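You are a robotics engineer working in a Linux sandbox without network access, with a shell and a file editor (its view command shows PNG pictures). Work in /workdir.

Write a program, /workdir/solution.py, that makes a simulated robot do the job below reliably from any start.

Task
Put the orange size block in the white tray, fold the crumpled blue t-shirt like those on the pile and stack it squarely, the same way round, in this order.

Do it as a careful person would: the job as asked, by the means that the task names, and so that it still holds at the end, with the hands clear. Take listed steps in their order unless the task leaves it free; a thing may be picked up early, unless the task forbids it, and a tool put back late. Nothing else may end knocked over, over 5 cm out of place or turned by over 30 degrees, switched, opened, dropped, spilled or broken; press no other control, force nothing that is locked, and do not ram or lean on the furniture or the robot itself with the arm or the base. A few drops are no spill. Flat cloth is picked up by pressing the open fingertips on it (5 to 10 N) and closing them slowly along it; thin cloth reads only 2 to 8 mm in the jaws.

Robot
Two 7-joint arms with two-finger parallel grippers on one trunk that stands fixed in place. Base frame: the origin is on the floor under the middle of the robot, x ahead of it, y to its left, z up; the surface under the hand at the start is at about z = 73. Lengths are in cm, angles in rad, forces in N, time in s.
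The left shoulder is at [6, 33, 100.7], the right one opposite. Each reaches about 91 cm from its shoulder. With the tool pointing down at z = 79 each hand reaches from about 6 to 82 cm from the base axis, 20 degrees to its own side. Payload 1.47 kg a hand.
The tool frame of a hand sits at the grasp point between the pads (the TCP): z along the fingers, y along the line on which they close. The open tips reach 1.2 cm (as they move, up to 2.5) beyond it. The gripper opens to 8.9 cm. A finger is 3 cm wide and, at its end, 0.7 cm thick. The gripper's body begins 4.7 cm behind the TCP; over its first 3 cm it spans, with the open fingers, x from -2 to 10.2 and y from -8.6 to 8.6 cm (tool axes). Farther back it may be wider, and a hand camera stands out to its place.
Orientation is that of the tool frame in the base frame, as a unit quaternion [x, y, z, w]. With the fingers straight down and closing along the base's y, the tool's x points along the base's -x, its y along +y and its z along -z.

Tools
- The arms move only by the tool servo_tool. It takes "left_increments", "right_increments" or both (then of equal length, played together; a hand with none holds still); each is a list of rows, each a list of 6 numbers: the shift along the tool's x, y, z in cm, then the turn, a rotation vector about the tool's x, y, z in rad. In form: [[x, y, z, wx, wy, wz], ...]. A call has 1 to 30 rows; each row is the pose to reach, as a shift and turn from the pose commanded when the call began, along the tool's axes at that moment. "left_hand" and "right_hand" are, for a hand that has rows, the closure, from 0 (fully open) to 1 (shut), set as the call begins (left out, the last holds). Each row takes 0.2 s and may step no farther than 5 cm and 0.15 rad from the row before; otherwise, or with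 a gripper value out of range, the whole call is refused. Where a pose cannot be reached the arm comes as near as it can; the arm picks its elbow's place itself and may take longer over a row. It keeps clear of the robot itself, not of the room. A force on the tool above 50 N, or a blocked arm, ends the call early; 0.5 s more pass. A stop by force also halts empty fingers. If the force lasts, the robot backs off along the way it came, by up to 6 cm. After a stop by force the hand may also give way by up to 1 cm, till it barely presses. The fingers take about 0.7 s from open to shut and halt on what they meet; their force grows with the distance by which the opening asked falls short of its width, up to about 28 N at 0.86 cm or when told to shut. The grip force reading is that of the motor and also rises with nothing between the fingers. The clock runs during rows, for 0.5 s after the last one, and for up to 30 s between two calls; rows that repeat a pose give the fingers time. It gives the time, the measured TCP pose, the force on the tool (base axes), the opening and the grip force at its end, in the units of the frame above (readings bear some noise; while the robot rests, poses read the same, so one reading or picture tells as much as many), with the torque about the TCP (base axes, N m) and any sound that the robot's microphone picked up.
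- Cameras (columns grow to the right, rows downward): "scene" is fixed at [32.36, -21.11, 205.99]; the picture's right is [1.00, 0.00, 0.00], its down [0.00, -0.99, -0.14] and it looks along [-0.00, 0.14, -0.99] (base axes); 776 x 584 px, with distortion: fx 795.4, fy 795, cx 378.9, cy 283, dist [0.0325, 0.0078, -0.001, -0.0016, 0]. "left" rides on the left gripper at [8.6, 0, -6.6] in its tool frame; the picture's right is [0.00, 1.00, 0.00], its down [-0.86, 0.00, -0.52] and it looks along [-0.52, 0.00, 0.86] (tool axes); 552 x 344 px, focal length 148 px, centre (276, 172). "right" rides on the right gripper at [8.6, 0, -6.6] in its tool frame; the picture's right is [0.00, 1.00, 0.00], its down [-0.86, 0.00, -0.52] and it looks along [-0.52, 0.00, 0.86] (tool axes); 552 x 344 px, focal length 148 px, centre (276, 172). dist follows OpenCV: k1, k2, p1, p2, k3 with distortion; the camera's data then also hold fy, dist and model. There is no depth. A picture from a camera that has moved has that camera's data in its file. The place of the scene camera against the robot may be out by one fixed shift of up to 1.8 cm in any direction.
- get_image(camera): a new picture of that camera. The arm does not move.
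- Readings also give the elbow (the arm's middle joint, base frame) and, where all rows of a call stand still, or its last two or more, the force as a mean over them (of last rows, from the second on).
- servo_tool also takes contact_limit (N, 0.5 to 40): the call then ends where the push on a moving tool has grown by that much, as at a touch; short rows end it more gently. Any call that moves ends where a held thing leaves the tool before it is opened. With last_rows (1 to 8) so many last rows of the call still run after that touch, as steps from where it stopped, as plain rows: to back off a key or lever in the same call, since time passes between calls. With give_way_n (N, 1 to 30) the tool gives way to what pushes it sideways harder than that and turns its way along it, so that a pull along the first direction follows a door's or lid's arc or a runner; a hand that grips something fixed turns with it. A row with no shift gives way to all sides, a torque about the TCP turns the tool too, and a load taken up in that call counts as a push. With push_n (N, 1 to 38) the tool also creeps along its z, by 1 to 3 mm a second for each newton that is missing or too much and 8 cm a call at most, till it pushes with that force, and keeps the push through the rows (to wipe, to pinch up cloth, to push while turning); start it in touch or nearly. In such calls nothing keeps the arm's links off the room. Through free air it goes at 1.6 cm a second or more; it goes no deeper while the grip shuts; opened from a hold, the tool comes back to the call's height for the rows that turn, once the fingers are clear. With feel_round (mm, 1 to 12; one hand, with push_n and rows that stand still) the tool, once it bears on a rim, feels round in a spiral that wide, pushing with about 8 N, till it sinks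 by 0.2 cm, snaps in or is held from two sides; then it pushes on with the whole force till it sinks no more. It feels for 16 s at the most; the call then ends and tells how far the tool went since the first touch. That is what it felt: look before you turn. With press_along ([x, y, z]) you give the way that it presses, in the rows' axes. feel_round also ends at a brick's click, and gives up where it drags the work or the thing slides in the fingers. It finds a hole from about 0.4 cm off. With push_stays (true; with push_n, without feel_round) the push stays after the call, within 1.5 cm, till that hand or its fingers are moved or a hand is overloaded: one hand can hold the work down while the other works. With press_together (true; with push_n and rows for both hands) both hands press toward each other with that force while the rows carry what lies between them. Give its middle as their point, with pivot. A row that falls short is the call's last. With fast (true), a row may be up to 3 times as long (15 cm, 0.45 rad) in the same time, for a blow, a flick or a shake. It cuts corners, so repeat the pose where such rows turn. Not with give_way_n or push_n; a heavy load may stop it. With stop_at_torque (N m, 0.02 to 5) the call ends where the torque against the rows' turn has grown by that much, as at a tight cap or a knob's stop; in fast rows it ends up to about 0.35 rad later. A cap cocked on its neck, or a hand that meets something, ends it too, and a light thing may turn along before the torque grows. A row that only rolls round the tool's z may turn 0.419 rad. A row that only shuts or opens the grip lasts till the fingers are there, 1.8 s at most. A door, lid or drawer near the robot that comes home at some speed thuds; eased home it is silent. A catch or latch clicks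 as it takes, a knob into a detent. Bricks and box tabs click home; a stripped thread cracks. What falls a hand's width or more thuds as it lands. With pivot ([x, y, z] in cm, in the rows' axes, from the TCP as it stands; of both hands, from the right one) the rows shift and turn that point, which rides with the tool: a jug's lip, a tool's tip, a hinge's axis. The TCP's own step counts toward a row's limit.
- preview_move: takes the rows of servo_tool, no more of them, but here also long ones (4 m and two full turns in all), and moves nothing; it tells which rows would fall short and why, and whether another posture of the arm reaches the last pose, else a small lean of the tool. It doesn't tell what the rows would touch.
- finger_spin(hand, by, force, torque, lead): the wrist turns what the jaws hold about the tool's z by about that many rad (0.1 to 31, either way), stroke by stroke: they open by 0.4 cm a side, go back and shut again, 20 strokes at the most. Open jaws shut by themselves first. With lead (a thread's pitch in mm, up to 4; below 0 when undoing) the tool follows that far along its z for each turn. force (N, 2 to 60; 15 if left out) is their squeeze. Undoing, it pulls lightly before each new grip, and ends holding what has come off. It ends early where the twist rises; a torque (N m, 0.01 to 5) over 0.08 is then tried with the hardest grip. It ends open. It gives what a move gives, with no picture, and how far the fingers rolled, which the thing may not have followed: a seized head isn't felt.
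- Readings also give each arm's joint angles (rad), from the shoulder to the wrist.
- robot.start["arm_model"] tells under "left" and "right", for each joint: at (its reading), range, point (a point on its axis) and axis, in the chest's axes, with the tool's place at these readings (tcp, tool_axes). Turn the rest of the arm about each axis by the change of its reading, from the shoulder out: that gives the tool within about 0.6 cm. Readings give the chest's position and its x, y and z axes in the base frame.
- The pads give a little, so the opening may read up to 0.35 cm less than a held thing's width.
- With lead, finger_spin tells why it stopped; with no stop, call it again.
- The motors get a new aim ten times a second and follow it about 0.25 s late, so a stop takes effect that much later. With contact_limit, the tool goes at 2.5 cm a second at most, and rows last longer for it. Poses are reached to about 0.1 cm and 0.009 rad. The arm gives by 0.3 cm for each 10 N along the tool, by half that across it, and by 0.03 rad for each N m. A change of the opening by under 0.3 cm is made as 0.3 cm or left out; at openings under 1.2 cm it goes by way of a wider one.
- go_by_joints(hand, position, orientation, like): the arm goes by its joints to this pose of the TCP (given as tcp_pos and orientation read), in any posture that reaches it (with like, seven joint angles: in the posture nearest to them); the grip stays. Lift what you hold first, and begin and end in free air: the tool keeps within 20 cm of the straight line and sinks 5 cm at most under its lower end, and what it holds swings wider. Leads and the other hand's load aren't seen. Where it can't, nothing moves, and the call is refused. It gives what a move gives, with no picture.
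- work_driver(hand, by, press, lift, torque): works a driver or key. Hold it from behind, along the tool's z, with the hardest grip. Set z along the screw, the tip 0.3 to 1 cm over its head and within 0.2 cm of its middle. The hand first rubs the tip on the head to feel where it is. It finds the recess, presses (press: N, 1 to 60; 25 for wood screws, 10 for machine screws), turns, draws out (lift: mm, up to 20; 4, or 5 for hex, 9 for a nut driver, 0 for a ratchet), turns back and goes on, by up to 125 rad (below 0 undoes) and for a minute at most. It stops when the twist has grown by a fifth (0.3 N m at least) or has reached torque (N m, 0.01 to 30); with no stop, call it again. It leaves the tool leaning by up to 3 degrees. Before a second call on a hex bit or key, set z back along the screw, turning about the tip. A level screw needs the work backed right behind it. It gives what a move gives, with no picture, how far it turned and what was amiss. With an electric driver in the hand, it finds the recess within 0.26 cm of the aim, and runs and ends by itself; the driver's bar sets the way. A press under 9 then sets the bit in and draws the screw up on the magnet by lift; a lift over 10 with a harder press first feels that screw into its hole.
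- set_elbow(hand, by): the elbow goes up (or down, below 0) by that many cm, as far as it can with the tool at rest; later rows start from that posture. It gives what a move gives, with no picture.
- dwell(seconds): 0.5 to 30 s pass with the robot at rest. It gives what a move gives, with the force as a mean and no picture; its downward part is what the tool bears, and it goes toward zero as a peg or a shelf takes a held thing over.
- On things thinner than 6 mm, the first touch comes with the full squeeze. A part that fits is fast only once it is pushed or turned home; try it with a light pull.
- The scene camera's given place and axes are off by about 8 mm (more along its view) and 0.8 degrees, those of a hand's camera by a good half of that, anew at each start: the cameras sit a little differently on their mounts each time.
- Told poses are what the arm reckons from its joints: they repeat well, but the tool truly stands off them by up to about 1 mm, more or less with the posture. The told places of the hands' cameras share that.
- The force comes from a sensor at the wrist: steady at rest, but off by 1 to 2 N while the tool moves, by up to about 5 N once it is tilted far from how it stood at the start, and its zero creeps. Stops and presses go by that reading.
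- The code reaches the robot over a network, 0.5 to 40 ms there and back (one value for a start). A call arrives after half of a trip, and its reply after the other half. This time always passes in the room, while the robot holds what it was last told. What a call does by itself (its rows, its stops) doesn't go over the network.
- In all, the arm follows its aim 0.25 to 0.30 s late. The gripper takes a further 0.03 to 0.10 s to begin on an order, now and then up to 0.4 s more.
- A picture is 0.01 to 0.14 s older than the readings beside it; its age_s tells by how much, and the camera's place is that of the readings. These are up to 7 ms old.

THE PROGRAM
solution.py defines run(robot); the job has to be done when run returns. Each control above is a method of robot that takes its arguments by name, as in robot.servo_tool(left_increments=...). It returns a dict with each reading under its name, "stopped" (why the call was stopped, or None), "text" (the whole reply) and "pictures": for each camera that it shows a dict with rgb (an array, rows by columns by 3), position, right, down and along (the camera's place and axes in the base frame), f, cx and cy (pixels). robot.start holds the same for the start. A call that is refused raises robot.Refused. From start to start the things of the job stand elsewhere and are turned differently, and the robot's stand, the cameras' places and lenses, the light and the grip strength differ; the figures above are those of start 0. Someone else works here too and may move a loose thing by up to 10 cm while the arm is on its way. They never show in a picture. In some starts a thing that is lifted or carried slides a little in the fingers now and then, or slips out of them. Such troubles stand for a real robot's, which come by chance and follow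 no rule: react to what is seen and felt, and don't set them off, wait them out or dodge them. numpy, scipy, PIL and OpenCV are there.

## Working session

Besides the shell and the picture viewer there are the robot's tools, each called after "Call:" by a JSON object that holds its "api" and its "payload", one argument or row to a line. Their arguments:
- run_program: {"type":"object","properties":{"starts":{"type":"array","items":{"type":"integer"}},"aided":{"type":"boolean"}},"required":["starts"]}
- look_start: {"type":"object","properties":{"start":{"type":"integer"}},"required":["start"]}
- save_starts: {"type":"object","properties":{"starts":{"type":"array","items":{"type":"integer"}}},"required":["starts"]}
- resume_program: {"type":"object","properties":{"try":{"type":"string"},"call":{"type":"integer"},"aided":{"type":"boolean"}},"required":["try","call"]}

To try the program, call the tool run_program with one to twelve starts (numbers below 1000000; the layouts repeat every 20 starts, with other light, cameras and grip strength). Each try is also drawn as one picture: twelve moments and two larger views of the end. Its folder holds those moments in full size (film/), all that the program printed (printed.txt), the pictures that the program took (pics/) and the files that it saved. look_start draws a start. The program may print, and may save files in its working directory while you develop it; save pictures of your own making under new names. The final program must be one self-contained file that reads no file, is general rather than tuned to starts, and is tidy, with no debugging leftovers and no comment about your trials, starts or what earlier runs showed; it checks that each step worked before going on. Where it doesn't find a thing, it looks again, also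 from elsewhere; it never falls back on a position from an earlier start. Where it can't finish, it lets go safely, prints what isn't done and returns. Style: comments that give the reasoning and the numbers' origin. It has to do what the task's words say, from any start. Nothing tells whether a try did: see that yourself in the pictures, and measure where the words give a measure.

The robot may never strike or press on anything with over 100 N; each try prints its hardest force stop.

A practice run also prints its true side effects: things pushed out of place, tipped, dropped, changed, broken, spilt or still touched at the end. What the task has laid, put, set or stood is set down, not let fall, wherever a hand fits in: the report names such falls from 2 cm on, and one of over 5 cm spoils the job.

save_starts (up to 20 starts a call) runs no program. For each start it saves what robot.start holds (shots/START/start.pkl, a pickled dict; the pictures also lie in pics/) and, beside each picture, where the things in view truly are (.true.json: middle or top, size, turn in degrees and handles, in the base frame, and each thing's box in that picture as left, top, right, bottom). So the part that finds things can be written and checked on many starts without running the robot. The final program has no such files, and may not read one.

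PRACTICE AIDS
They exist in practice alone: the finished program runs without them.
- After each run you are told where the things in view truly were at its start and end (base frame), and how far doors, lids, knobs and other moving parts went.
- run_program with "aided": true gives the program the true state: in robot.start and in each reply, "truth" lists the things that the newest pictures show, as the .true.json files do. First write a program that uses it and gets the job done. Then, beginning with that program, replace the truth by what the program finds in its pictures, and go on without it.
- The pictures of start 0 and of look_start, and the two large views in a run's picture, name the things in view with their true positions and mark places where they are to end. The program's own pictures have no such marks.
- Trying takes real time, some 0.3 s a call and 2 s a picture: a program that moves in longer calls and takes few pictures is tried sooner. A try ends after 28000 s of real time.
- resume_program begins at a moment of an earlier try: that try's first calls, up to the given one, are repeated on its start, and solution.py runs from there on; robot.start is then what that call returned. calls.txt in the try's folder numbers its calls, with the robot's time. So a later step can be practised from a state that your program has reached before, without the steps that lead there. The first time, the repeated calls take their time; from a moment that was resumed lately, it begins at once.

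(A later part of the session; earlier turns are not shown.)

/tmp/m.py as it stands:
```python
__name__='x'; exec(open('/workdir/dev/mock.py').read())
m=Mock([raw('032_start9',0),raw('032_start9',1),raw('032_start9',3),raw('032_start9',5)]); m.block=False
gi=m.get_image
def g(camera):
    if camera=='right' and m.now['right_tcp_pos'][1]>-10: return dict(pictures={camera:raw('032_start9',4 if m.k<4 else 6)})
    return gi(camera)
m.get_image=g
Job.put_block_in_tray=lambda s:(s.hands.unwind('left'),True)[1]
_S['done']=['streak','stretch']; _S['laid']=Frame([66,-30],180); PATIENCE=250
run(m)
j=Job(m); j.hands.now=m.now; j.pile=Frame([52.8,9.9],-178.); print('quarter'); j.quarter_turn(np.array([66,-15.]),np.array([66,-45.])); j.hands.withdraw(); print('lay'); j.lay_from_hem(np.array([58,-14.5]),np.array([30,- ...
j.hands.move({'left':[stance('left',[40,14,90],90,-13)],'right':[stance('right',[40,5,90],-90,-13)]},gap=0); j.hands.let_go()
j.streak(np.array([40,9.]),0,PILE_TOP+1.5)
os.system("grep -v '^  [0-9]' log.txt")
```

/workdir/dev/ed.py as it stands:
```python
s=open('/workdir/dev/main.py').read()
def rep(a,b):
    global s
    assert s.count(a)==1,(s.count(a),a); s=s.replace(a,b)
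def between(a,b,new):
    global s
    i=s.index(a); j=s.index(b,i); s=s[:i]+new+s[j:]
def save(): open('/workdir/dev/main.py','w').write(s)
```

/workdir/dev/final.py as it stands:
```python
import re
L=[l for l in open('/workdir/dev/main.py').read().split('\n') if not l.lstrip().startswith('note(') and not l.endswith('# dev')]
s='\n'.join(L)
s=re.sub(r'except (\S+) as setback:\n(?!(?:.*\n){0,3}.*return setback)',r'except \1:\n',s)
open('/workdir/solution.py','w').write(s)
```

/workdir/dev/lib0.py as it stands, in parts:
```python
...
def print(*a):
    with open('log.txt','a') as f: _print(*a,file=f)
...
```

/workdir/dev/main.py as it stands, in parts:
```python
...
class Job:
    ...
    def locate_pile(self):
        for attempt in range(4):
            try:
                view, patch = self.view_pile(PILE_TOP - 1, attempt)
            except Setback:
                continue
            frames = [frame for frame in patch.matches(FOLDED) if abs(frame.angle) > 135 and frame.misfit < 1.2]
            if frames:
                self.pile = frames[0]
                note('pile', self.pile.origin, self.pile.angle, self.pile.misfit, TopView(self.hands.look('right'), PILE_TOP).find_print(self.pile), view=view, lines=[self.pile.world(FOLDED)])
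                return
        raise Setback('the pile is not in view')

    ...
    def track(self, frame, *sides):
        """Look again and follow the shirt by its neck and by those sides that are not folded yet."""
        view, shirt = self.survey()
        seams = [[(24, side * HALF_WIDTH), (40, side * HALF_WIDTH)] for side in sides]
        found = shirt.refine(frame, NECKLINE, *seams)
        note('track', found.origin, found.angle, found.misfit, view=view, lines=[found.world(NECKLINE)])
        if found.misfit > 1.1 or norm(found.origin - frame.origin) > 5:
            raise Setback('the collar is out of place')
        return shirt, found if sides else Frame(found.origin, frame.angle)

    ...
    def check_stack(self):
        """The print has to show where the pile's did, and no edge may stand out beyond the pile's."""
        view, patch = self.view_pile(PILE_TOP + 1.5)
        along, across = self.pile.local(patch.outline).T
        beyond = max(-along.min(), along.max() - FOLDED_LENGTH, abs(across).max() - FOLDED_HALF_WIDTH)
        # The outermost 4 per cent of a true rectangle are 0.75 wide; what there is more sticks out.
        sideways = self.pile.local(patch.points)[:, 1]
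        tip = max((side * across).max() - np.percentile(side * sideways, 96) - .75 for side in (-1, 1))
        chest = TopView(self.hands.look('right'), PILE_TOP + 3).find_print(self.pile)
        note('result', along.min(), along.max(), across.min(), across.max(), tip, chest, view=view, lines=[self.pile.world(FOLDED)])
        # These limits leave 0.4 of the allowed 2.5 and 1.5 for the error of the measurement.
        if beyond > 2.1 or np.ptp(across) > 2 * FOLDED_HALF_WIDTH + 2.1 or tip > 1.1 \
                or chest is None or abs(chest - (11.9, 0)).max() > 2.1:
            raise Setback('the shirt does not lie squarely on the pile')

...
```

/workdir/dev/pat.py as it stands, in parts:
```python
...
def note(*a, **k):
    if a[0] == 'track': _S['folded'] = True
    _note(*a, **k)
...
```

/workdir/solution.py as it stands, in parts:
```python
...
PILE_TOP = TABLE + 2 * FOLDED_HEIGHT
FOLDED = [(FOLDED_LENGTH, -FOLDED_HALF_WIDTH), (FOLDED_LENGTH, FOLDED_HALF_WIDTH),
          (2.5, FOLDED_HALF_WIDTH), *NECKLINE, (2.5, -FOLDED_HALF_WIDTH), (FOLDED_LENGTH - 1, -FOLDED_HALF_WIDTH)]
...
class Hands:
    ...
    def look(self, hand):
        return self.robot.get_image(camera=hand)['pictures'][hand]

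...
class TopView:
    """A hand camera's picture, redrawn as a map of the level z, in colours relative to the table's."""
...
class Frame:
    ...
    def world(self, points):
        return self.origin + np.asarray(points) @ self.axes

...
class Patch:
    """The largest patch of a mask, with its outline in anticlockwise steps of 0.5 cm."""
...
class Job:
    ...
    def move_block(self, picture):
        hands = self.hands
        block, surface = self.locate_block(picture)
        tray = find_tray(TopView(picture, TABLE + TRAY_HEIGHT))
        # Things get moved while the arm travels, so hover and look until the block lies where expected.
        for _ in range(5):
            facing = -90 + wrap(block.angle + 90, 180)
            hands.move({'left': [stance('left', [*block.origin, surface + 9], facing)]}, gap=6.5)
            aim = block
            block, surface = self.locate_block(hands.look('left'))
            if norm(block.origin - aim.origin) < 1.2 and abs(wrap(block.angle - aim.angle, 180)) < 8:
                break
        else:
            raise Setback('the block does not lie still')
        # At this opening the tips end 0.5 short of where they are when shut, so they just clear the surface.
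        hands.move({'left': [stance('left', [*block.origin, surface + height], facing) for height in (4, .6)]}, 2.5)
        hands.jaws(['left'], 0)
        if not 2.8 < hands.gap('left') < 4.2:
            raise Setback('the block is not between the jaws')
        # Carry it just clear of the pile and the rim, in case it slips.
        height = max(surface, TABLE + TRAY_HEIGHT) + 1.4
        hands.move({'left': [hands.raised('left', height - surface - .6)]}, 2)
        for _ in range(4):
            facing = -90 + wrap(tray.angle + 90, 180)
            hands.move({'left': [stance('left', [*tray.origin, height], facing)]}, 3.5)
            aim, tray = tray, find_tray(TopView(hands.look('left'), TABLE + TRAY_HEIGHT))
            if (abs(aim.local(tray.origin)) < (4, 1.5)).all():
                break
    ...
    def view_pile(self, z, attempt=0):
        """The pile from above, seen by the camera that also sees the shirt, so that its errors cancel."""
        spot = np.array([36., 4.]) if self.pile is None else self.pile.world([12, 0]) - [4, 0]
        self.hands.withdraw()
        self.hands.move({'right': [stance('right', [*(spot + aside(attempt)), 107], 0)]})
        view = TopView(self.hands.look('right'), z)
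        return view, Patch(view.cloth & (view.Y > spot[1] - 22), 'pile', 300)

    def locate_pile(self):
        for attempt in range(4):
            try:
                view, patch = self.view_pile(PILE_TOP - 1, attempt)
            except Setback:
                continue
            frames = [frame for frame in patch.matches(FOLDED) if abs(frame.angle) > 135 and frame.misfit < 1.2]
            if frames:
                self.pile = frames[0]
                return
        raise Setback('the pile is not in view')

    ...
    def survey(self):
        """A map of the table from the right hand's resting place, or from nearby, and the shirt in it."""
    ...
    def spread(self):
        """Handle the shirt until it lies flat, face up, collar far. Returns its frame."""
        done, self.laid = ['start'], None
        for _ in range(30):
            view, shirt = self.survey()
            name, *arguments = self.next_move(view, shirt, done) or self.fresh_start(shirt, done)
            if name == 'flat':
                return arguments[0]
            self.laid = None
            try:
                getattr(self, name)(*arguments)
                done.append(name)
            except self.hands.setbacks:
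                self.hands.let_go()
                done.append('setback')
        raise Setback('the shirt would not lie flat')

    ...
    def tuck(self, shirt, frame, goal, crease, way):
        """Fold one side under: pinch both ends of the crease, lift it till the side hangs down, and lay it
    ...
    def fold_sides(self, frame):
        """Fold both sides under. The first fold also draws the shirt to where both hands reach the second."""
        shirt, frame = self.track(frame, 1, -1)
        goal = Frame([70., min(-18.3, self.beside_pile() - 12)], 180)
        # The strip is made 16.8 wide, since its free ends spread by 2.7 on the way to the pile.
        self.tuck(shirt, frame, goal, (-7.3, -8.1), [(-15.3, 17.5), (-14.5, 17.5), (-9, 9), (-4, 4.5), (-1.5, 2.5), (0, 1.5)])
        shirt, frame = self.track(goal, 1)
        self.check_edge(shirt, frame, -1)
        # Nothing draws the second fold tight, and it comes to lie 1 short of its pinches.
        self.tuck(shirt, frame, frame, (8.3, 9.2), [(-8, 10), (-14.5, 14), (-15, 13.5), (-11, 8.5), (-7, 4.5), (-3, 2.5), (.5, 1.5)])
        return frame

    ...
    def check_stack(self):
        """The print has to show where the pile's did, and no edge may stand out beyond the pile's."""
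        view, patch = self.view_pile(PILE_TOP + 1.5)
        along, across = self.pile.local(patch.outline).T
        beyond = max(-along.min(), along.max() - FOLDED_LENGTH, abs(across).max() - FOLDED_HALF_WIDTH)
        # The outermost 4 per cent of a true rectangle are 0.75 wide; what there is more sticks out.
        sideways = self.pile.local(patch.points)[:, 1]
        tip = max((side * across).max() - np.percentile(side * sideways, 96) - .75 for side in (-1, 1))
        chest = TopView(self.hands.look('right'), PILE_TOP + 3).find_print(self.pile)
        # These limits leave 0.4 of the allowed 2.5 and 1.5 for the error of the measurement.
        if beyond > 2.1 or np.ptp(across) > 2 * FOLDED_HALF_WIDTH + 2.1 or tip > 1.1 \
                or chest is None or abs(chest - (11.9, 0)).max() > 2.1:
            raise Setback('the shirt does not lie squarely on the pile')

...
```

```bash
cd /workdir/dev; cat > /tmp/e.py <<'EOF'
exec(open('/workdir/dev/ed.py').read())
rep('''        view = TopView(self.hands.look('right'), z)
        return view, Patch(view.cloth & (view.Y > spot[1] - 22), 'pile', 300)
''','''        picture = self.hands.look('right')
        view = TopView(picture, z)
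        return picture, Patch(view.cloth & (view.Y > spot[1] - 22), 'pile', 300)
''')
rep("                view, patch = self.view_pile(PILE_TOP - 1, attempt)\n","                _, patch = self.view_pile(PILE_TOP - 1, attempt)\n")
between("                note('pile', self.pile.origin","                return\n","                note('pile', self.pile.origin, self.pile.angle, self.pile.misfit, view=TopView(_, PILE_TOP - 1), lines=[self.pile.world(FOLDED)])\n")
rep("        view, patch = self.view_pile(PILE_TOP + 1.5)\n","        picture, patch = self.view_pile(PILE_TOP + 1.5)\n")
rep("chest = TopView(self.hands.look('right'), PILE_TOP + 3)","chest = TopView(picture, PILE_TOP + 3)")
rep("tip, chest, view=view,","tip, chest, view=TopView(picture, PILE_TOP + 1.5),")
rep('''        view, shirt = self.survey()
        seams''','''        _, shirt = self.survey()
        seams''')
rep("found.misfit, view=view,","found.misfit, view=_,")
rep('''        self.tuck(shirt, frame, goal, (-7.3, -8.1), [(-15.3, 17.5), (-14.5, 17.5), (-9, 9), (-4, 4.5), (-1.5, 2.5), (0, 1.5)])
''','''        way = [(-15.3, 17.5), (-14.5, 17.5), (-9, 9), (-4, 4.5), (-1.5, 2.5), (0, 1.5)]
        self.tuck(shirt, frame, goal, (-7.3, -8.1), way)
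''')
rep('''        self.tuck(shirt, frame, frame, (8.3, 9.2), [(-8, 10), (-14.5, 14), (-15, 13.5), (-11, 8.5), (-7, 4.5), (-3, 2.5), (.5, 1.5)])
''','''        way = [(-8, 10), (-14.5, 14), (-15, 13.5), (-11, 8.5), (-7, 4.5), (-3, 2.5), (.5, 1.5)]
        self.tuck(shirt, frame, frame, (8.3, 9.2), way)
''')
rep("# The strip is made 16.8 wide, since its free ends spread by 2.7 on the way to the pile.","# The strip is made about 2.5 narrower than the pile, since its free ends spread on the way there.")
rep("# Carry it just clear of the pile and the rim, in case it slips.","# Carried just clear of the pile and the rim, it cannot fall far.")
rep("# Things get moved while the arm travels, so hover and look until the block lies where expected.","# Someone may have moved it meanwhile, so look again from close by, and follow it if need be.")
save()
EOF
python3 /tmp/e.py; python3 /tmp/m.py 2>&1 | tail -4; python3 final.py; python3 - <<'EOF'
import ast,re
s=open('/workdir/solution.py').read(); t=ast.parse(s)
names=[n.name for n in ast.walk(t) if isinstance(n,(ast.FunctionDef,ast.ClassDef))]+[x.id for n in t.body if isinstance(n,ast.Assign) for g in n.targets for x in ast.walk(g) if isinstance(x,ast.Name)]+[a.asname or a.name for n in t.body if isinstance(n,(ast.Import,ast.ImportFrom)) for a in n.names]
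print('unused:',[n for n in names if len(re.findall(r'\b'+n+r'\b',s))<2])
for f in ast.walk(t):
    if isinstance(f,ast.FunctionDef):
        st={n.id for n in ast.walk(f) if isinstance(n,ast.Name) and isinstance(n.ctx,ast.Store)}|{a.arg for a in f.args.args}
        ld={n.id for n in ast.walk(f) if isinstance(n,ast.Name) and isinstance(n.ctx,ast.Load)}
        if st-ld-{'_','self','cls'}: print(f.name,st-ld)
EOF
sed -n 745,940p ../solution.py
```

```text
## v07 t=121 call=75 real=6 result 0.75 23.80 -8.66 9.54 0.73 [11.5, -0.2]
END t=123 real=6
quarter
lay
unused: []
        if stretches:
            hem = self.find_hem(shirt, pose, last)
            move = hem and self.by_hem(shirt, hem)
        if pose and not move and last != 'streak':
            move = self.by_sleeves(view, shirt, pose) or shirt.area > 900 and self.by_hem(shirt, pose)
        if move:
            return move
        if last == 'streak':
            ends = shirt.ends()
            # Opposite corners lie 43 to 49 apart; if a second streak is no longer, a shorter one has to do.
            if norm(ends[0] - ends[1]) > (36 if done[-2] == 'streak' else 42):
                move = self.share([shirt.inside(end, 3.5) for end in ends])
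        elif self.laid and (shirt.area > 640 or stretches < 3):
            move = self.share(self.side_spots(shirt))
        return move and ('stretch', *move)

    def fresh_start(self, shirt, done):
        """Where to take the shirt for a streak. After a streak that is its free end, on the left."""
        ends = shirt.ends()
        tip = max(ends, key=lambda end: end[1]) if done[-1] == 'streak' else ends[0]
        if done[-3:] == ['streak'] * 3 or done[-2:] == ['setback'] * 2:
            tip = shirt.farthest(unit(self.random.uniform(0, 360)))
        # A rounded fold rolls away from under the fingers, so after a miss they go farther in.
        return 'streak', shirt.inside(tip, 7 if done[-1] == 'setback' else 3), heading(tip - shirt.inside(tip, 9))

    def spread(self):
        """Handle the shirt until it lies flat, face up, collar far. Returns its frame."""
        done, self.laid = ['start'], None
        for _ in range(30):
            view, shirt = self.survey()
            name, *arguments = self.next_move(view, shirt, done) or self.fresh_start(shirt, done)
            if name == 'flat':
                return arguments[0]
            self.laid = None
            try:
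                getattr(self, name)(*arguments)
                done.append(name)
            except self.hands.setbacks:
                self.hands.let_go()
                done.append('setback')
        raise Setback('the shirt would not lie flat')

    # ---- folding

    def track(self, frame, *sides):
        """Look again and follow the shirt by its neck and by those sides that are not folded yet."""
        _, shirt = self.survey()
        seams = [[(24, side * HALF_WIDTH), (40, side * HALF_WIDTH)] for side in sides]
        found = shirt.refine(frame, NECKLINE, *seams)
        if found.misfit > 1.1 or norm(found.origin - frame.origin) > 5:
            raise Setback('the collar is out of place')
        return shirt, found if sides else Frame(found.origin, frame.angle)

    def tuck(self, shirt, frame, goal, crease, way):
        """Fold one side under: pinch both ends of the crease, lift it till the side hangs down, and lay it
        back. The crease is given sideways at the neck and at the hem; the way as (cm outward of the
        crease's place in the goal frame, height)."""
        side = np.sign(crease[0])
        hem = min(frame.local(shirt.points)[:, 0].max() - 2.4, frame.origin[0] - NEAR - 2.5, 40.5)
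        # The jaws close across the crease, so that the pinched pleat is a part of it. The right camera
        # keeps away from the far things, as far as its wrist turns.
        ends, facing = {'left': (hem, crease[1]), 'right': (4.9, crease[0])}, {'left': 0, 'right': 163}
        self.hands.pinch({hand: (frame.world(ends[hand]), facing[hand]) for hand in SHOULDER})
        # Without a sleeve the hem's end needs less room. With that and a lean the left wrist clears the right arm.
        share = {'left': .8, 'right': 1}
        paths = {hand: [self.hands.raised(hand, 3) + [*(-2 * side * frame.axes[1]), 0, 0, 0, 0]] +
                       [stance(hand, [*goal.world(np.add(ends[hand], (0, side * out * share[hand]))),
                                      TABLE + height * share[hand]], facing[hand]) for out, height in way]
                 for hand in SHOULDER}
        if side < 0:
            for step, lean in zip(paths['left'], (8, 25, 25, 20, 15, 10, 10)):
                step[5] -= np.radians(lean)
        self.hands.carry(paths, 2.5)
        self.hands.jaws(SHOULDER, 3.5)

    @staticmethod
    def check_edge(shirt, frame, side):
        """A folded side has to run straight, a little within those of the pile: it widens on the way there."""
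        edge = np.array([shirt.edge(frame, along, side) for along in range(6, 41, 3)])
        # The last of these points goes under the middle of the stack, where a curl does no harm.
        if edge.min() < 4.5 or edge[:-1].max() > FOLDED_HALF_WIDTH + 1.8:
            raise Setback('a side is not folded under')
        return edge

    def fold_sides(self, frame):
        """Fold both sides under. The first fold also draws the shirt to where both hands reach the second."""
        shirt, frame = self.track(frame, 1, -1)
        goal = Frame([70., min(-18.3, self.beside_pile() - 12)], 180)
        # The strip is made about 2.5 narrower than the pile, since its free ends spread on the way there.
        way = [(-15.3, 17.5), (-14.5, 17.5), (-9, 9), (-4, 4.5), (-1.5, 2.5), (0, 1.5)]
        self.tuck(shirt, frame, goal, (-7.3, -8.1), way)
        shirt, frame = self.track(goal, 1)
        self.check_edge(shirt, frame, -1)
        # Nothing draws the second fold tight, and it comes to lie 1 short of its pinches.
        way = [(-8, 10), (-14.5, 14), (-15, 13.5), (-11, 8.5), (-7, 4.5), (-3, 2.5), (.5, 1.5)]
        self.tuck(shirt, frame, frame, (8.3, 9.2), way)
        return frame

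    @staticmethod
    def abreast(frame, along, across, z):
        """Stances 9 apart across a frame's axis. The hands lean apart to make room for each other."""
        return [stance(hand, [*frame.world([along, across - MIRROR[hand] * 4.5]), z],
                       wrap(frame.angle - MIRROR[hand] * 90), LEAN_APART) for hand in SHOULDER]

    def stack(self, frame):
        """Lift the strip by the line of its last fold and lay it on the pile, from the collar's end on."""
        self.locate_pile()
        shirt, frame = self.track(frame)
        widths = sum(self.check_edge(shirt, frame, side) for side in (-1, 1))
        if widths[:7].mean() < 14.6:
            raise Setback('the shirt is folded too narrow')
        # The fold comes out round, which adds 0.6 to the length.
        fold = FOLDED_LENGTH - .6
        middle = (shirt.edge(frame, fold, 1) - shirt.edge(frame, fold, -1)) / 2
        # Pinched near the edges, the hanging sleeves would swing the side folds open. So the hands
        # work close together, over the sleeves' weight.
        spots = zip(SHOULDER, self.abreast(frame, fold, middle, TABLE))
        self.hands.pinch({hand: (spot[:2], spot[3], LEAN_APART) for hand, spot in spots}, 5, thickness=1.5)
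        # The doubled body reads 0.4 to 0.5 in the jaws. A side's flap that is not caught with it falls open.
        for opening in (6, 5, 7):
            thin = [hand for hand in SHOULDER if self.hands.gap(hand) < .56]
            if thin:
                self.hands.gather(thin, opening, 9.5)
        # Going towards the collar peels that half off the table without dragging the sleeves.
        self.follow([self.abreast(frame, fold - back, middle, TABLE + height) for back, height in ((5, 13), (12, 25))], 3)
        self.on_pile = True
        # The hanging ends touch down at the pile's collar; from there the hands sink about as fast as they go on.
        way = ((-1.7, 23.9), (-1.7, 21), (1.8, 18.5), (9, 12.1), (15.8, 5.7), (19.7, 2.9), (20.6, 2))
        path = [self.abreast(self.pile, along, 0, PILE_TOP + height) for along, height in way]
        self.follow(path[:1], 3)
        self.follow(path[1:], 2.5)
        self.hands.jaws(SHOULDER, 3.5)

    def pat(self):
        """Press the shirt down with open fingers, where they held it and on the chest."""
        for along in (17.5, 9):
            self.hands.move({hand: [self.hands.raised(hand, 7)] for hand in SHOULDER}, 3)
            above, on = (self.abreast(self.pile, along, 0, PILE_TOP + height) for height in (9, 2))
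            self.hands.move(dict(zip(SHOULDER, zip(above, on))), gap=6)
            self.hands.jaws(SHOULDER, 6, rows=4, push_n=7)

    def check_stack(self):
        """The print has to show where the pile's did, and no edge may stand out beyond the pile's."""
        picture, patch = self.view_pile(PILE_TOP + 1.5)
        along, across = self.pile.local(patch.outline).T
        beyond = max(-along.min(), along.max() - FOLDED_LENGTH, abs(across).max() - FOLDED_HALF_WIDTH)
        # The outermost 4 per cent of a true rectangle are 0.75 wide; what there is more sticks out.
        sideways = self.pile.local(patch.points)[:, 1]
        tip = max((side * across).max() - np.percentile(side * sideways, 96) - .75 for side in (-1, 1))
        chest = TopView(picture, PILE_TOP + 3).find_print(self.pile)
        # These limits leave 0.4 of the allowed 2.5 and 1.5 for the error of the measurement.
        if beyond > 2.1 or np.ptp(across) > 2 * FOLDED_HALF_WIDTH + 2.1 or tip > 1.1 \
                or chest is None or abs(chest - (11.9, 0)).max() > 2.1:
            raise Setback('the shirt does not lie squarely on the pile')

    def take_off_pile(self):
        """Draw a shirt that lies badly on the pile back to the table, unless a part of it is there already."""
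        try:
            self.survey()
        except Setback:
            self.streak(self.pile.world([FOLDED_LENGTH / 2, 0] + aside(self.random.integers(4))), 0, PILE_TOP + 1.5)
        self.on_pile = False

    def fold_and_stack(self):
        """Returns what went wrong in the last attempt, or None when the shirt is stacked."""
        while True:
            try:
                if self.on_pile:
                    self.take_off_pile()
                if self.pile is None:
                    self.hands.unwind('right')
                    self.locate_pile()
                self.stack(self.fold_sides(self.spread()))
                with suppress(Setback):
                    self.pat()
                self.check_stack()
                self.hands.withdraw()
                return None
            except self.hands.setbacks as setback:
                self.hands.let_go()
                if self.hands.now['time_s'] > PATIENCE:
                    return setback

    def do(self):
        """Returns what is left undone, if anything."""
        if not self.put_block_in_tray():
            self.hands.let_go()
            return 'the block is not in the tray, and the shirt is not folded'
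        setback = self.fold_and_stack()
        return setback and f'the shirt is not neatly stacked: {setback}'


def run(robot):
    left_over = Job(robot).do()
    if left_over:
        print('Not done:', left_over)
```

Call:
{"api": "run_program", "payload": {
  "starts": [112,113,114,115,116,117,118,119,120,121,122,123],
  "aided": false
}}

```text
start 112: the program ran to its end; ended at 223 s after 92 calls; force stops 0; side effects: none; picture: runs/039_start112/film.png
truly, at the start (base frame, cm): orange size block middle [35.4, 9.1, 78.6], turned -89.0 degrees; team tee tray top [60.3, 10.2, 73.4], turned -90.0 degrees; blue t-shirt middle [47.9, -31.9, 76.2], its own corners (two of the hem, then the upper outer ends) [[39.4, -33.4, 73.2], [47.1, -31.5, 73.1], [52.7, -41.7, 73.1], [42.2, -24.5, 73.1]], the middle of its top edge [56.9, -34.7, 73.2], 21% lying open; folded blue t-shirt middle [40.1, 9.4, 76.1], turned -92.0 degrees; folded blue t-shirt middle [39.9, 8.3, 74.0], turned -94.0 degrees; white tray middle [60.3, 10.2, 74.1], turned -90.0 degrees
truly, at the end (base frame, cm): orange size block middle [60.4, 10.7, 74.8], turned -88.0 degrees; team tee tray top [60.3, 10.2, 73.4], turned -90.0 degrees; blue t-shirt middle [39.7, 9.6, 78.5], its own corners (two of the hem, then the upper outer ends) [[50.4, 15.0, 77.7], [49.5, 2.5, 78.4], [42.2, 8.2, 77.9], [44.1, 9.4, 77.6]], the middle of its top edge [50.2, 9.1, 77.3], 27% lying open; folded blue t-shirt middle [40.1, 9.4, 76.1], turned -92.0 degrees; folded blue t-shirt middle [39.9, 8.3, 74.0], turned -94.0 degrees; white tray middle [60.3, 10.2, 74.1], turned -90.0 degrees

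start 113: the program ran to its end; ended at 222 s after 91 calls; force stops 0; side effects: none; picture: runs/039_start113/film.png
truly, at the start (base frame, cm): orange size block middle [35.3, 3.2, 78.6], turned -84.0 degrees; team tee tray top [60.3, 10.2, 73.4], turned -90.0 degrees; blue t-shirt middle [47.9, -31.9, 76.2], its own corners (two of the hem, then the upper outer ends) [[39.4, -33.4, 73.2], [47.1, -31.5, 73.1], [52.7, -41.7, 73.1], [42.2, -24.5, 73.1]], the middle of its top edge [56.9, -34.7, 73.2], 21% lying open; folded blue t-shirt middle [39.9, 3.9, 76.1], turned -86.0 degrees; folded blue t-shirt middle [40.1, 3.2, 74.0], turned -89.0 degrees; notepad middle [42.3, -72.8, 77.1], turned -95.0 degrees; white tray middle [60.3, 10.2, 74.1], turned -90.0 degrees; folded green shorts middle [42.5, -77.4, 75.4], turned -89.0 degrees
truly, at the end (base frame, cm): orange size block middle [59.3, 10.4, 74.8], turned -88.0 degrees; team tee tray top [60.1, 10.2, 73.4], turned -90.0 degrees; blue t-shirt middle [39.0, 3.3, 78.5], its own corners (two of the hem, then the upper outer ends) [[48.2, 7.1, 77.9], [46.7, -0.5, 78.0], [44.4, 0.6, 78.0], [43.9, 5.0, 78.2]], the middle of its top edge [50.0, 4.8, 77.3], 27% lying open; folded blue t-shirt middle [39.9, 3.9, 76.1], turned -86.0 degrees; folded blue t-shirt middle [40.1, 3.2, 74.0], turned -89.0 degrees; white tray middle [60.1, 10.2, 74.1], turned -90.0 degrees

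start 114: the program ran to its end; ended at 334 s after 137 calls; force stops 0; side effects: none; picture: runs/039_start114/film.png
truly, at the start (base frame, cm): orange size block middle [34.9, 6.1, 78.6], turned -86.0 degrees; team tee tray top [60.3, 10.2, 73.4], turned -90.0 degrees; blue t-shirt middle [48.1, -34.2, 76.2], its own corners (two of the hem, then the upper outer ends) [[47.1, -38.5, 73.1], [45.2, -33.6, 73.2], [46.9, -22.9, 73.1], [53.5, -38.0, 73.1]], the middle of its top edge [48.3, -30.7, 77.3], 20% lying open; folded blue t-shirt middle [39.5, 6.6, 76.1], turned -88.0 degrees; folded blue t-shirt middle [39.4, 5.8, 74.0], turned -91.0 degrees; white tray middle [60.3, 10.2, 74.1], turned -90.0 degrees; notepad middle [42.3, -72.8, 77.1], turned -95.0 degrees
truly, at the end (base frame, cm): orange size block middle [59.7, 11.0, 74.8], turned -88.0 degrees; team tee tray top [60.3, 10.2, 73.4], turned -90.0 degrees; blue t-shirt middle [37.5, 6.8, 78.8], its own corners (two of the hem, then the upper outer ends) [[43.5, 9.3, 77.9], [44.5, -1.2, 77.8], [42.9, 7.7, 77.5], [41.8, 9.0, 78.3]], the middle of its top edge [49.6, 7.7, 77.3], 27% lying open; folded blue t-shirt middle [39.5, 6.6, 76.1], turned -88.0 degrees; folded blue t-shirt middle [39.4, 5.8, 74.0], turned -91.0 degrees; white tray middle [60.3, 10.2, 74.1], turned -90.0 degrees

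start 115: the program ran to its end; ended at 716 s after 270 calls; force stops 0; side effects: none; picture: runs/039_start115/film.png
truly, at the start (base frame, cm): orange size block middle [35.8, 10.2, 78.6], turned -86.0 degrees; team tee tray top [60.3, 10.2, 73.4], turned -90.0 degrees; blue t-shirt middle [48.0, -34.2, 76.2], its own corners (two of the hem, then the upper outer ends) [[47.1, -38.5, 73.1], [45.2, -33.6, 73.2], [46.8, -22.9, 73.1], [53.5, -38.0, 73.1]], the middle of its top edge [48.3, -30.7, 77.3], 20% lying open; folded blue t-shirt middle [40.4, 10.7, 76.1], turned -89.0 degrees; folded blue t-shirt middle [40.3, 9.9, 74.0], turned -91.0 degrees; white tray middle [60.3, 10.2, 74.1], turned -90.0 degrees
truly, at the end (base frame, cm): orange size block middle [59.5, 10.3, 74.8], turned -92.0 degrees; team tee tray top [60.3, 10.2, 73.4], turned -90.0 degrees; blue t-shirt middle [39.3, 10.8, 78.7], its own corners (two of the hem, then the upper outer ends) [[49.5, 14.2, 77.3], [46.2, 7.8, 78.1], [43.8, 9.0, 79.0], [44.2, 6.5, 78.2]], the middle of its top edge [50.1, 11.4, 77.3], 25% lying open; folded blue t-shirt middle [40.4, 10.7, 76.1], turned -89.0 degrees; folded blue t-shirt middle [40.3, 9.9, 74.0], turned -91.0 degrees; white tray middle [60.3, 10.2, 74.1], turned -90.0 degrees

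start 116: the program ran to its end; ended at 228 s after 93 calls; force stops 0; side effects: none; picture: runs/039_start116/film.png
truly, at the start (base frame, cm): orange size block middle [35.8, 10.2, 78.6], turned -86.0 degrees; team tee tray top [60.3, 10.2, 73.4], turned -90.0 degrees; blue t-shirt middle [47.9, -31.9, 76.2], its own corners (two of the hem, then the upper outer ends) [[39.4, -33.4, 73.2], [47.1, -31.5, 73.1], [52.7, -41.7, 73.1], [42.2, -24.5, 73.1]], the middle of its top edge [56.9, -34.7, 73.2], 21% lying open; folded blue t-shirt middle [40.4, 10.7, 76.1], turned -89.0 degrees; folded blue t-shirt middle [40.3, 9.9, 74.0], turned -91.0 degrees; white tray middle [60.3, 10.2, 74.1], turned -90.0 degrees
truly, at the end (base frame, cm): orange size block middle [60.1, 9.9, 74.8], turned -88.0 degrees; team tee tray top [60.3, 10.2, 73.4], turned -90.0 degrees; blue t-shirt middle [39.7, 10.6, 78.5], its own corners (two of the hem, then the upper outer ends) [[49.3, 15.2, 77.6], [46.2, 5.3, 78.7], [43.5, 9.0, 78.3], [44.8, 11.0, 78.3]], the middle of its top edge [50.9, 10.2, 77.3], 28% lying open; folded blue t-shirt middle [40.4, 10.7, 76.1], turned -89.0 degrees; folded blue t-shirt middle [40.3, 9.9, 74.0], turned -91.0 degrees; white tray middle [60.3, 10.2, 74.1], turned -90.0 degrees

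start 117: the program ran to its end; ended at 483 s after 203 calls; force stops 0; side effects: none; picture: runs/039_start117/film.png
truly, at the start (base frame, cm): orange size block middle [35.8, 10.2, 78.6], turned -86.0 degrees; team tee tray top [60.3, 10.2, 73.4], turned -90.0 degrees; blue t-shirt middle [48.0, -34.2, 76.2], its own corners (two of the hem, then the upper outer ends) [[47.1, -38.5, 73.1], [45.2, -33.6, 73.2], [46.8, -22.9, 73.1], [53.5, -38.0, 73.1]], the middle of its top edge [48.3, -30.7, 77.3], 20% lying open; folded blue t-shirt middle [40.4, 10.7, 76.1], turned -89.0 degrees; folded blue t-shirt middle [40.3, 9.9, 74.0], turned -91.0 degrees; white tray middle [60.3, 10.2, 74.1], turned -90.0 degrees
truly, at the end (base frame, cm): orange size block middle [59.9, 11.1, 74.8], turned -88.0 degrees; team tee tray top [60.3, 10.2, 73.4], turned -90.0 degrees; blue t-shirt middle [39.7, 10.7, 78.6], its own corners (two of the hem, then the upper outer ends) [[48.4, 15.5, 79.3], [48.2, 5.3, 78.2], [44.3, 11.7, 78.2], [44.0, 12.0, 77.9]], the middle of its top edge [50.4, 11.4, 77.4], 26% lying open; folded blue t-shirt middle [40.4, 10.7, 76.1], turned -89.0 degrees; folded blue t-shirt middle [40.3, 9.9, 74.0], turned -91.0 degrees; white tray middle [60.3, 10.2, 74.1], turned -90.0 degrees

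start 118: the program ran to its end; ended at 377 s after 153 calls; force stops 0; side effects: none; picture: runs/039_start118/film.png
truly, at the start (base frame, cm): orange size block middle [35.8, 10.2, 78.6], turned -86.0 degrees; team tee tray top [60.3, 10.2, 73.4], turned -90.0 degrees; blue t-shirt middle [47.5, -31.4, 76.2], its own corners (two of the hem, then the upper outer ends) [[48.5, -27.1, 73.1], [50.4, -32.0, 73.2], [48.7, -42.7, 73.1], [42.1, -27.6, 73.1]], the middle of its top edge [47.3, -34.9, 77.3], 19% lying open; folded blue t-shirt middle [40.4, 10.7, 76.1], turned -89.0 degrees; folded blue t-shirt middle [40.3, 9.9, 74.0], turned -91.0 degrees; white tray middle [60.3, 10.2, 74.1], turned -90.0 degrees
truly, at the end (base frame, cm): orange size block middle [60.9, 9.0, 74.8], turned -88.0 degrees; team tee tray top [60.3, 10.2, 73.4], turned -90.0 degrees; blue t-shirt middle [39.1, 10.5, 78.7], its own corners (two of the hem, then the upper outer ends) [[46.7, 15.4, 77.9], [43.8, 7.0, 77.7], [44.5, 8.7, 77.3], [42.7, 8.1, 78.2]], the middle of its top edge [50.9, 11.4, 77.3], 27% lying open; folded blue t-shirt middle [40.4, 10.7, 76.1], turned -89.0 degrees; folded blue t-shirt middle [40.3, 9.9, 74.0], turned -91.0 degrees; white tray middle [60.3, 10.2, 74.1], turned -90.0 degrees

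start 119: the program ran to its end; ended at 664 s after 253 calls; force stops 0; side effects: none; picture: runs/039_start119/film.png
truly, at the start (base frame, cm): orange size block middle [35.8, 10.2, 78.6], turned -86.0 degrees; team tee tray top [60.3, 10.2, 73.4], turned -90.0 degrees; blue t-shirt middle [47.7, -33.7, 76.2], its own corners (two of the hem, then the upper outer ends) [[56.2, -32.3, 73.2], [48.5, -34.2, 73.1], [42.9, -23.9, 73.1], [53.4, -41.1, 73.1]], the middle of its top edge [38.7, -31.0, 73.2], 20% lying open; folded blue t-shirt middle [40.4, 10.7, 76.1], turned -89.0 degrees; folded blue t-shirt middle [40.3, 9.9, 74.0], turned -91.0 degrees; white tray middle [60.3, 10.2, 74.1], turned -90.0 degrees
truly, at the end (base frame, cm): orange size block middle [59.6, 10.6, 74.8], turned -88.0 degrees; team tee tray top [60.3, 10.2, 73.4], turned -90.0 degrees; blue t-shirt middle [39.6, 10.5, 78.7], its own corners (two of the hem, then the upper outer ends) [[47.4, 13.2, 77.6], [47.7, 4.7, 78.2], [45.7, 7.8, 77.5], [44.7, 9.9, 77.8]], the middle of its top edge [50.9, 11.1, 77.3], 27% lying open; folded blue t-shirt middle [40.4, 10.7, 76.1], turned -89.0 degrees; folded blue t-shirt middle [40.3, 9.9, 74.0], turned -91.0 degrees; white tray middle [60.3, 10.2, 74.1], turned -90.0 degrees

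start 120: the program ran to its end; ended at 606 s after 242 calls; force stops 0; side effects: none; picture: runs/039_start120/film.png
truly, at the start (base frame, cm): orange size block middle [35.3, 10.0, 78.6], turned -87.0 degrees; team tee tray top [60.3, 10.2, 73.4], turned -90.0 degrees; blue t-shirt middle [48.1, -34.2, 76.2], its own corners (two of the hem, then the upper outer ends) [[47.1, -38.5, 73.1], [45.2, -33.6, 73.2], [46.9, -22.9, 73.1], [53.5, -38.0, 73.1]], the middle of its top edge [48.3, -30.7, 77.3], 20% lying open; folded blue t-shirt middle [39.9, 10.4, 76.1], turned -90.0 degrees; folded blue t-shirt middle [39.8, 9.5, 74.0], turned -93.0 degrees; white tray middle [60.3, 10.2, 74.1], turned -90.0 degrees; notepad middle [42.3, -72.8, 77.1], turned -95.0 degrees
truly, at the end (base frame, cm): orange size block middle [60.8, 9.3, 74.8], turned -88.0 degrees; team tee tray top [60.3, 10.2, 73.4], turned -90.0 degrees; blue t-shirt middle [38.5, 10.4, 78.6], its own corners (two of the hem, then the upper outer ends) [[45.7, 12.2, 77.3], [45.4, 6.9, 78.4], [44.0, 7.2, 78.7], [44.5, 10.6, 78.1]], the middle of its top edge [50.2, 10.9, 77.3], 27% lying open; folded blue t-shirt middle [39.9, 10.4, 76.1], turned -90.0 degrees; folded blue t-shirt middle [39.8, 9.5, 74.0], turned -93.0 degrees; white tray middle [60.3, 10.2, 74.1], turned -90.0 degrees

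start 121: the program ran to its end; ended at 326 s after 139 calls; force stops 0; side effects: none; picture: runs/039_start121/film.png
truly, at the start (base frame, cm): orange size block middle [34.5, 7.4, 78.6], turned -88.0 degrees; team tee tray top [60.3, 10.2, 73.4], turned -90.0 degrees; blue t-shirt middle [47.5, -31.4, 76.2], its own corners (two of the hem, then the upper outer ends) [[48.5, -27.1, 73.1], [50.4, -32.0, 73.2], [48.7, -42.7, 73.1], [42.1, -27.6, 73.1]], the middle of its top edge [47.3, -34.9, 77.3], 19% lying open; folded blue t-shirt middle [39.1, 7.7, 76.1], turned -91.0 degrees; folded blue t-shirt middle [39.0, 6.7, 74.0], turned -94.0 degrees; white tray middle [60.3, 10.2, 74.1], turned -90.0 degrees
truly, at the end (base frame, cm): orange size block middle [60.2, 10.1, 74.8], turned -88.0 degrees; team tee tray top [60.3, 10.2, 73.4], turned -90.0 degrees; blue t-shirt middle [37.4, 7.6, 78.6], its own corners (two of the hem, then the upper outer ends) [[46.9, 11.2, 77.7], [43.4, 4.6, 78.8], [40.9, 6.1, 79.2], [42.5, 9.5, 78.5]], the middle of its top edge [49.0, 6.8, 78.1], 27% lying open; folded blue t-shirt middle [39.1, 7.7, 76.1], turned -91.0 degrees; folded blue t-shirt middle [39.0, 6.7, 74.0], turned -94.0 degrees; white tray middle [60.3, 10.2, 74.1], turned -90.0 degrees

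start 122: the program ran to its end; ended at 348 s after 145 calls; force stops 0; side effects: none; picture: runs/039_start122/film.png
truly, at the start (base frame, cm): orange size block middle [35.0, 6.7, 78.6], turned -81.0 degrees; team tee tray top [60.3, 10.2, 73.4], turned -90.0 degrees; blue t-shirt middle [48.0, -34.2, 76.2], its own corners (two of the hem, then the upper outer ends) [[47.1, -38.5, 73.1], [45.2, -33.6, 73.2], [46.8, -22.9, 73.1], [53.5, -38.0, 73.1]], the middle of its top edge [48.3, -30.7, 77.3], 20% lying open; folded blue t-shirt middle [39.5, 7.6, 76.1], turned -84.0 degrees; folded blue t-shirt middle [39.7, 7.2, 74.0], turned -86.0 degrees; white tray middle [60.3, 10.2, 74.1], turned -90.0 degrees
truly, at the end (base frame, cm): orange size block middle [59.8, 10.0, 74.8], turned -88.0 degrees; team tee tray top [60.3, 10.2, 73.4], turned -90.0 degrees; blue t-shirt middle [38.1, 7.4, 78.6], its own corners (two of the hem, then the upper outer ends) [[46.4, 14.2, 77.3], [43.9, 3.9, 77.5], [44.3, 3.5, 77.3], [43.0, 5.7, 78.5]], the middle of its top edge [49.2, 8.3, 77.3], 27% lying open; folded blue t-shirt middle [39.5, 7.6, 76.1], turned -83.0 degrees; folded blue t-shirt middle [39.7, 7.2, 74.0], turned -86.0 degrees; white tray middle [60.3, 10.2, 74.1], turned -90.0 degrees

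start 123: the program ran to its end; ended at 217 s after 94 calls; force stops 0; side effects: none; picture: runs/039_start123/film.png
truly, at the start (base frame, cm): orange size block middle [34.9, 8.4, 78.6], turned -90.0 degrees; team tee tray top [60.3, 10.2, 73.4], turned -90.0 degrees; blue t-shirt middle [47.7, -33.7, 76.2], its own corners (two of the hem, then the upper outer ends) [[56.2, -32.2, 73.2], [48.5, -34.1, 73.1], [42.9, -23.9, 73.1], [53.4, -41.1, 73.1]], the middle of its top edge [38.7, -31.0, 73.2], 20% lying open; folded blue t-shirt middle [39.5, 8.6, 76.1], turned -93.0 degrees; folded blue t-shirt middle [39.3, 7.5, 74.0], turned -95.0 degrees; white tray middle [60.3, 10.2, 74.1], turned -90.0 degrees
truly, at the end (base frame, cm): orange size block middle [60.0, 10.1, 74.8], turned -92.0 degrees; team tee tray top [60.3, 10.2, 73.4], turned -90.0 degrees; blue t-shirt middle [38.1, 8.7, 78.5], its own corners (two of the hem, then the upper outer ends) [[47.3, 12.7, 77.7], [43.3, 2.9, 79.0], [44.5, 6.9, 78.0], [43.2, 9.8, 78.1]], the middle of its top edge [49.4, 7.7, 77.3], 29% lying open; folded blue t-shirt middle [39.5, 8.6, 76.1], turned -93.0 degrees; folded blue t-shirt middle [39.3, 7.5, 74.0], turned -95.0 degrees; white tray middle [60.3, 10.2, 74.1], turned -90.0 degrees
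```

```bash
cd /workdir; cp solution.py dev/final_039.py; for d in runs/039_*; do echo $d "[$(cat $d/printed.txt)]"; done; python3 dev/fin.py 039; head -30 runs/039_start115/calls.txt | cut -c1-200
```

```text
runs/039_start112 []
runs/039_start113 []
runs/039_start114 []
runs/039_start115 []
runs/039_start116 []
runs/039_start117 []
runs/039_start118 []
runs/039_start119 []
runs/039_start120 []
runs/039_start121 []
runs/039_start122 []
runs/039_start123 []
039_start112 along 0.0..22.8 (len 22.8) across -10.1..9.6 (w 19.7) tip 0.7 print [11.4 -0.5]
039_start113 along 0.6..23.2 (len 22.6) across -8.9..9.7 (w 18.6) tip 0.4 print [11.7 -0.1]
039_start114 along 0.8..23.6 (len 22.8) across -8.9..9.2 (w 18.1) tip 0.5 print [11.7 -0.8]
039_start115 along 0.9..23.1 (len 22.1) across -9.2..8.3 (w 17.5) tip 0.6 print [11.5 -0.5]
039_start116 along 0.3..22.9 (len 22.6) across -10.0..10.1 (w 20.1) tip 0.7 print [11.2 -0.3]
039_start117 along 0.4..23.0 (len 22.5) across -9.5..10.4 (w 19.9) tip 0.9 print [11.8 -0.4]
039_start118 along 0.1..23.4 (len 23.4) across -9.3..9.4 (w 18.7) tip 0.5 print [10.8 -0.3]
039_start119 along 0.6..22.8 (len 22.2) across -9.6..9.7 (w 19.3) tip 1.0 print [11.2 -0.7]
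039_start120 along 0.7..23.3 (len 22.7) across -9.3..8.4 (w 17.8) tip 0.5 print [10.8 -0.4]
039_start121 along 0.9..23.8 (len 22.9) across -8.7..9.7 (w 18.3) tip 0.6 print [11.7 -0.1]
039_start122 along 1.3..23.4 (len 22.1) across -9.9..9.8 (w 19.7) tip 1.0 print [11.5 -0. ]
039_start123 along 0.7..23.5 (len 22.8) across -10.5..9.8 (w 20.3) tip 0.9 print [11.4 -0.3]
1 0.1 s get_image
2 3.9 s servo_tool
3 3.9 s get_image
4 5.3 s servo_tool
5 6.5 s servo_tool
6 7.2 s servo_tool
7 9.2 s servo_tool
8 9.2 s get_image
9 10.7 s servo_tool
10 12.2 s servo_tool
11 13.2 s servo_tool
12 14.5 s servo_tool
13 17.7 s servo_tool
14 17.7 s get_image
15 21.8 s go_by_joints
16 26.5 s servo_tool
17 28.9 s servo_tool
18 28.9 s get_image
19 31.5 s servo_tool
20 31.5 s get_image
21 34.2 s servo_tool
22 35.4 s servo_tool
23 36.5 s servo_tool
24 38.3 s servo_tool
25 44.9 s servo_tool
26 45.9 s servo_tool
27 46.8 s servo_tool
28 49.4 s servo_tool
29 49.4 s get_image
30 52.3 s servo_tool
```

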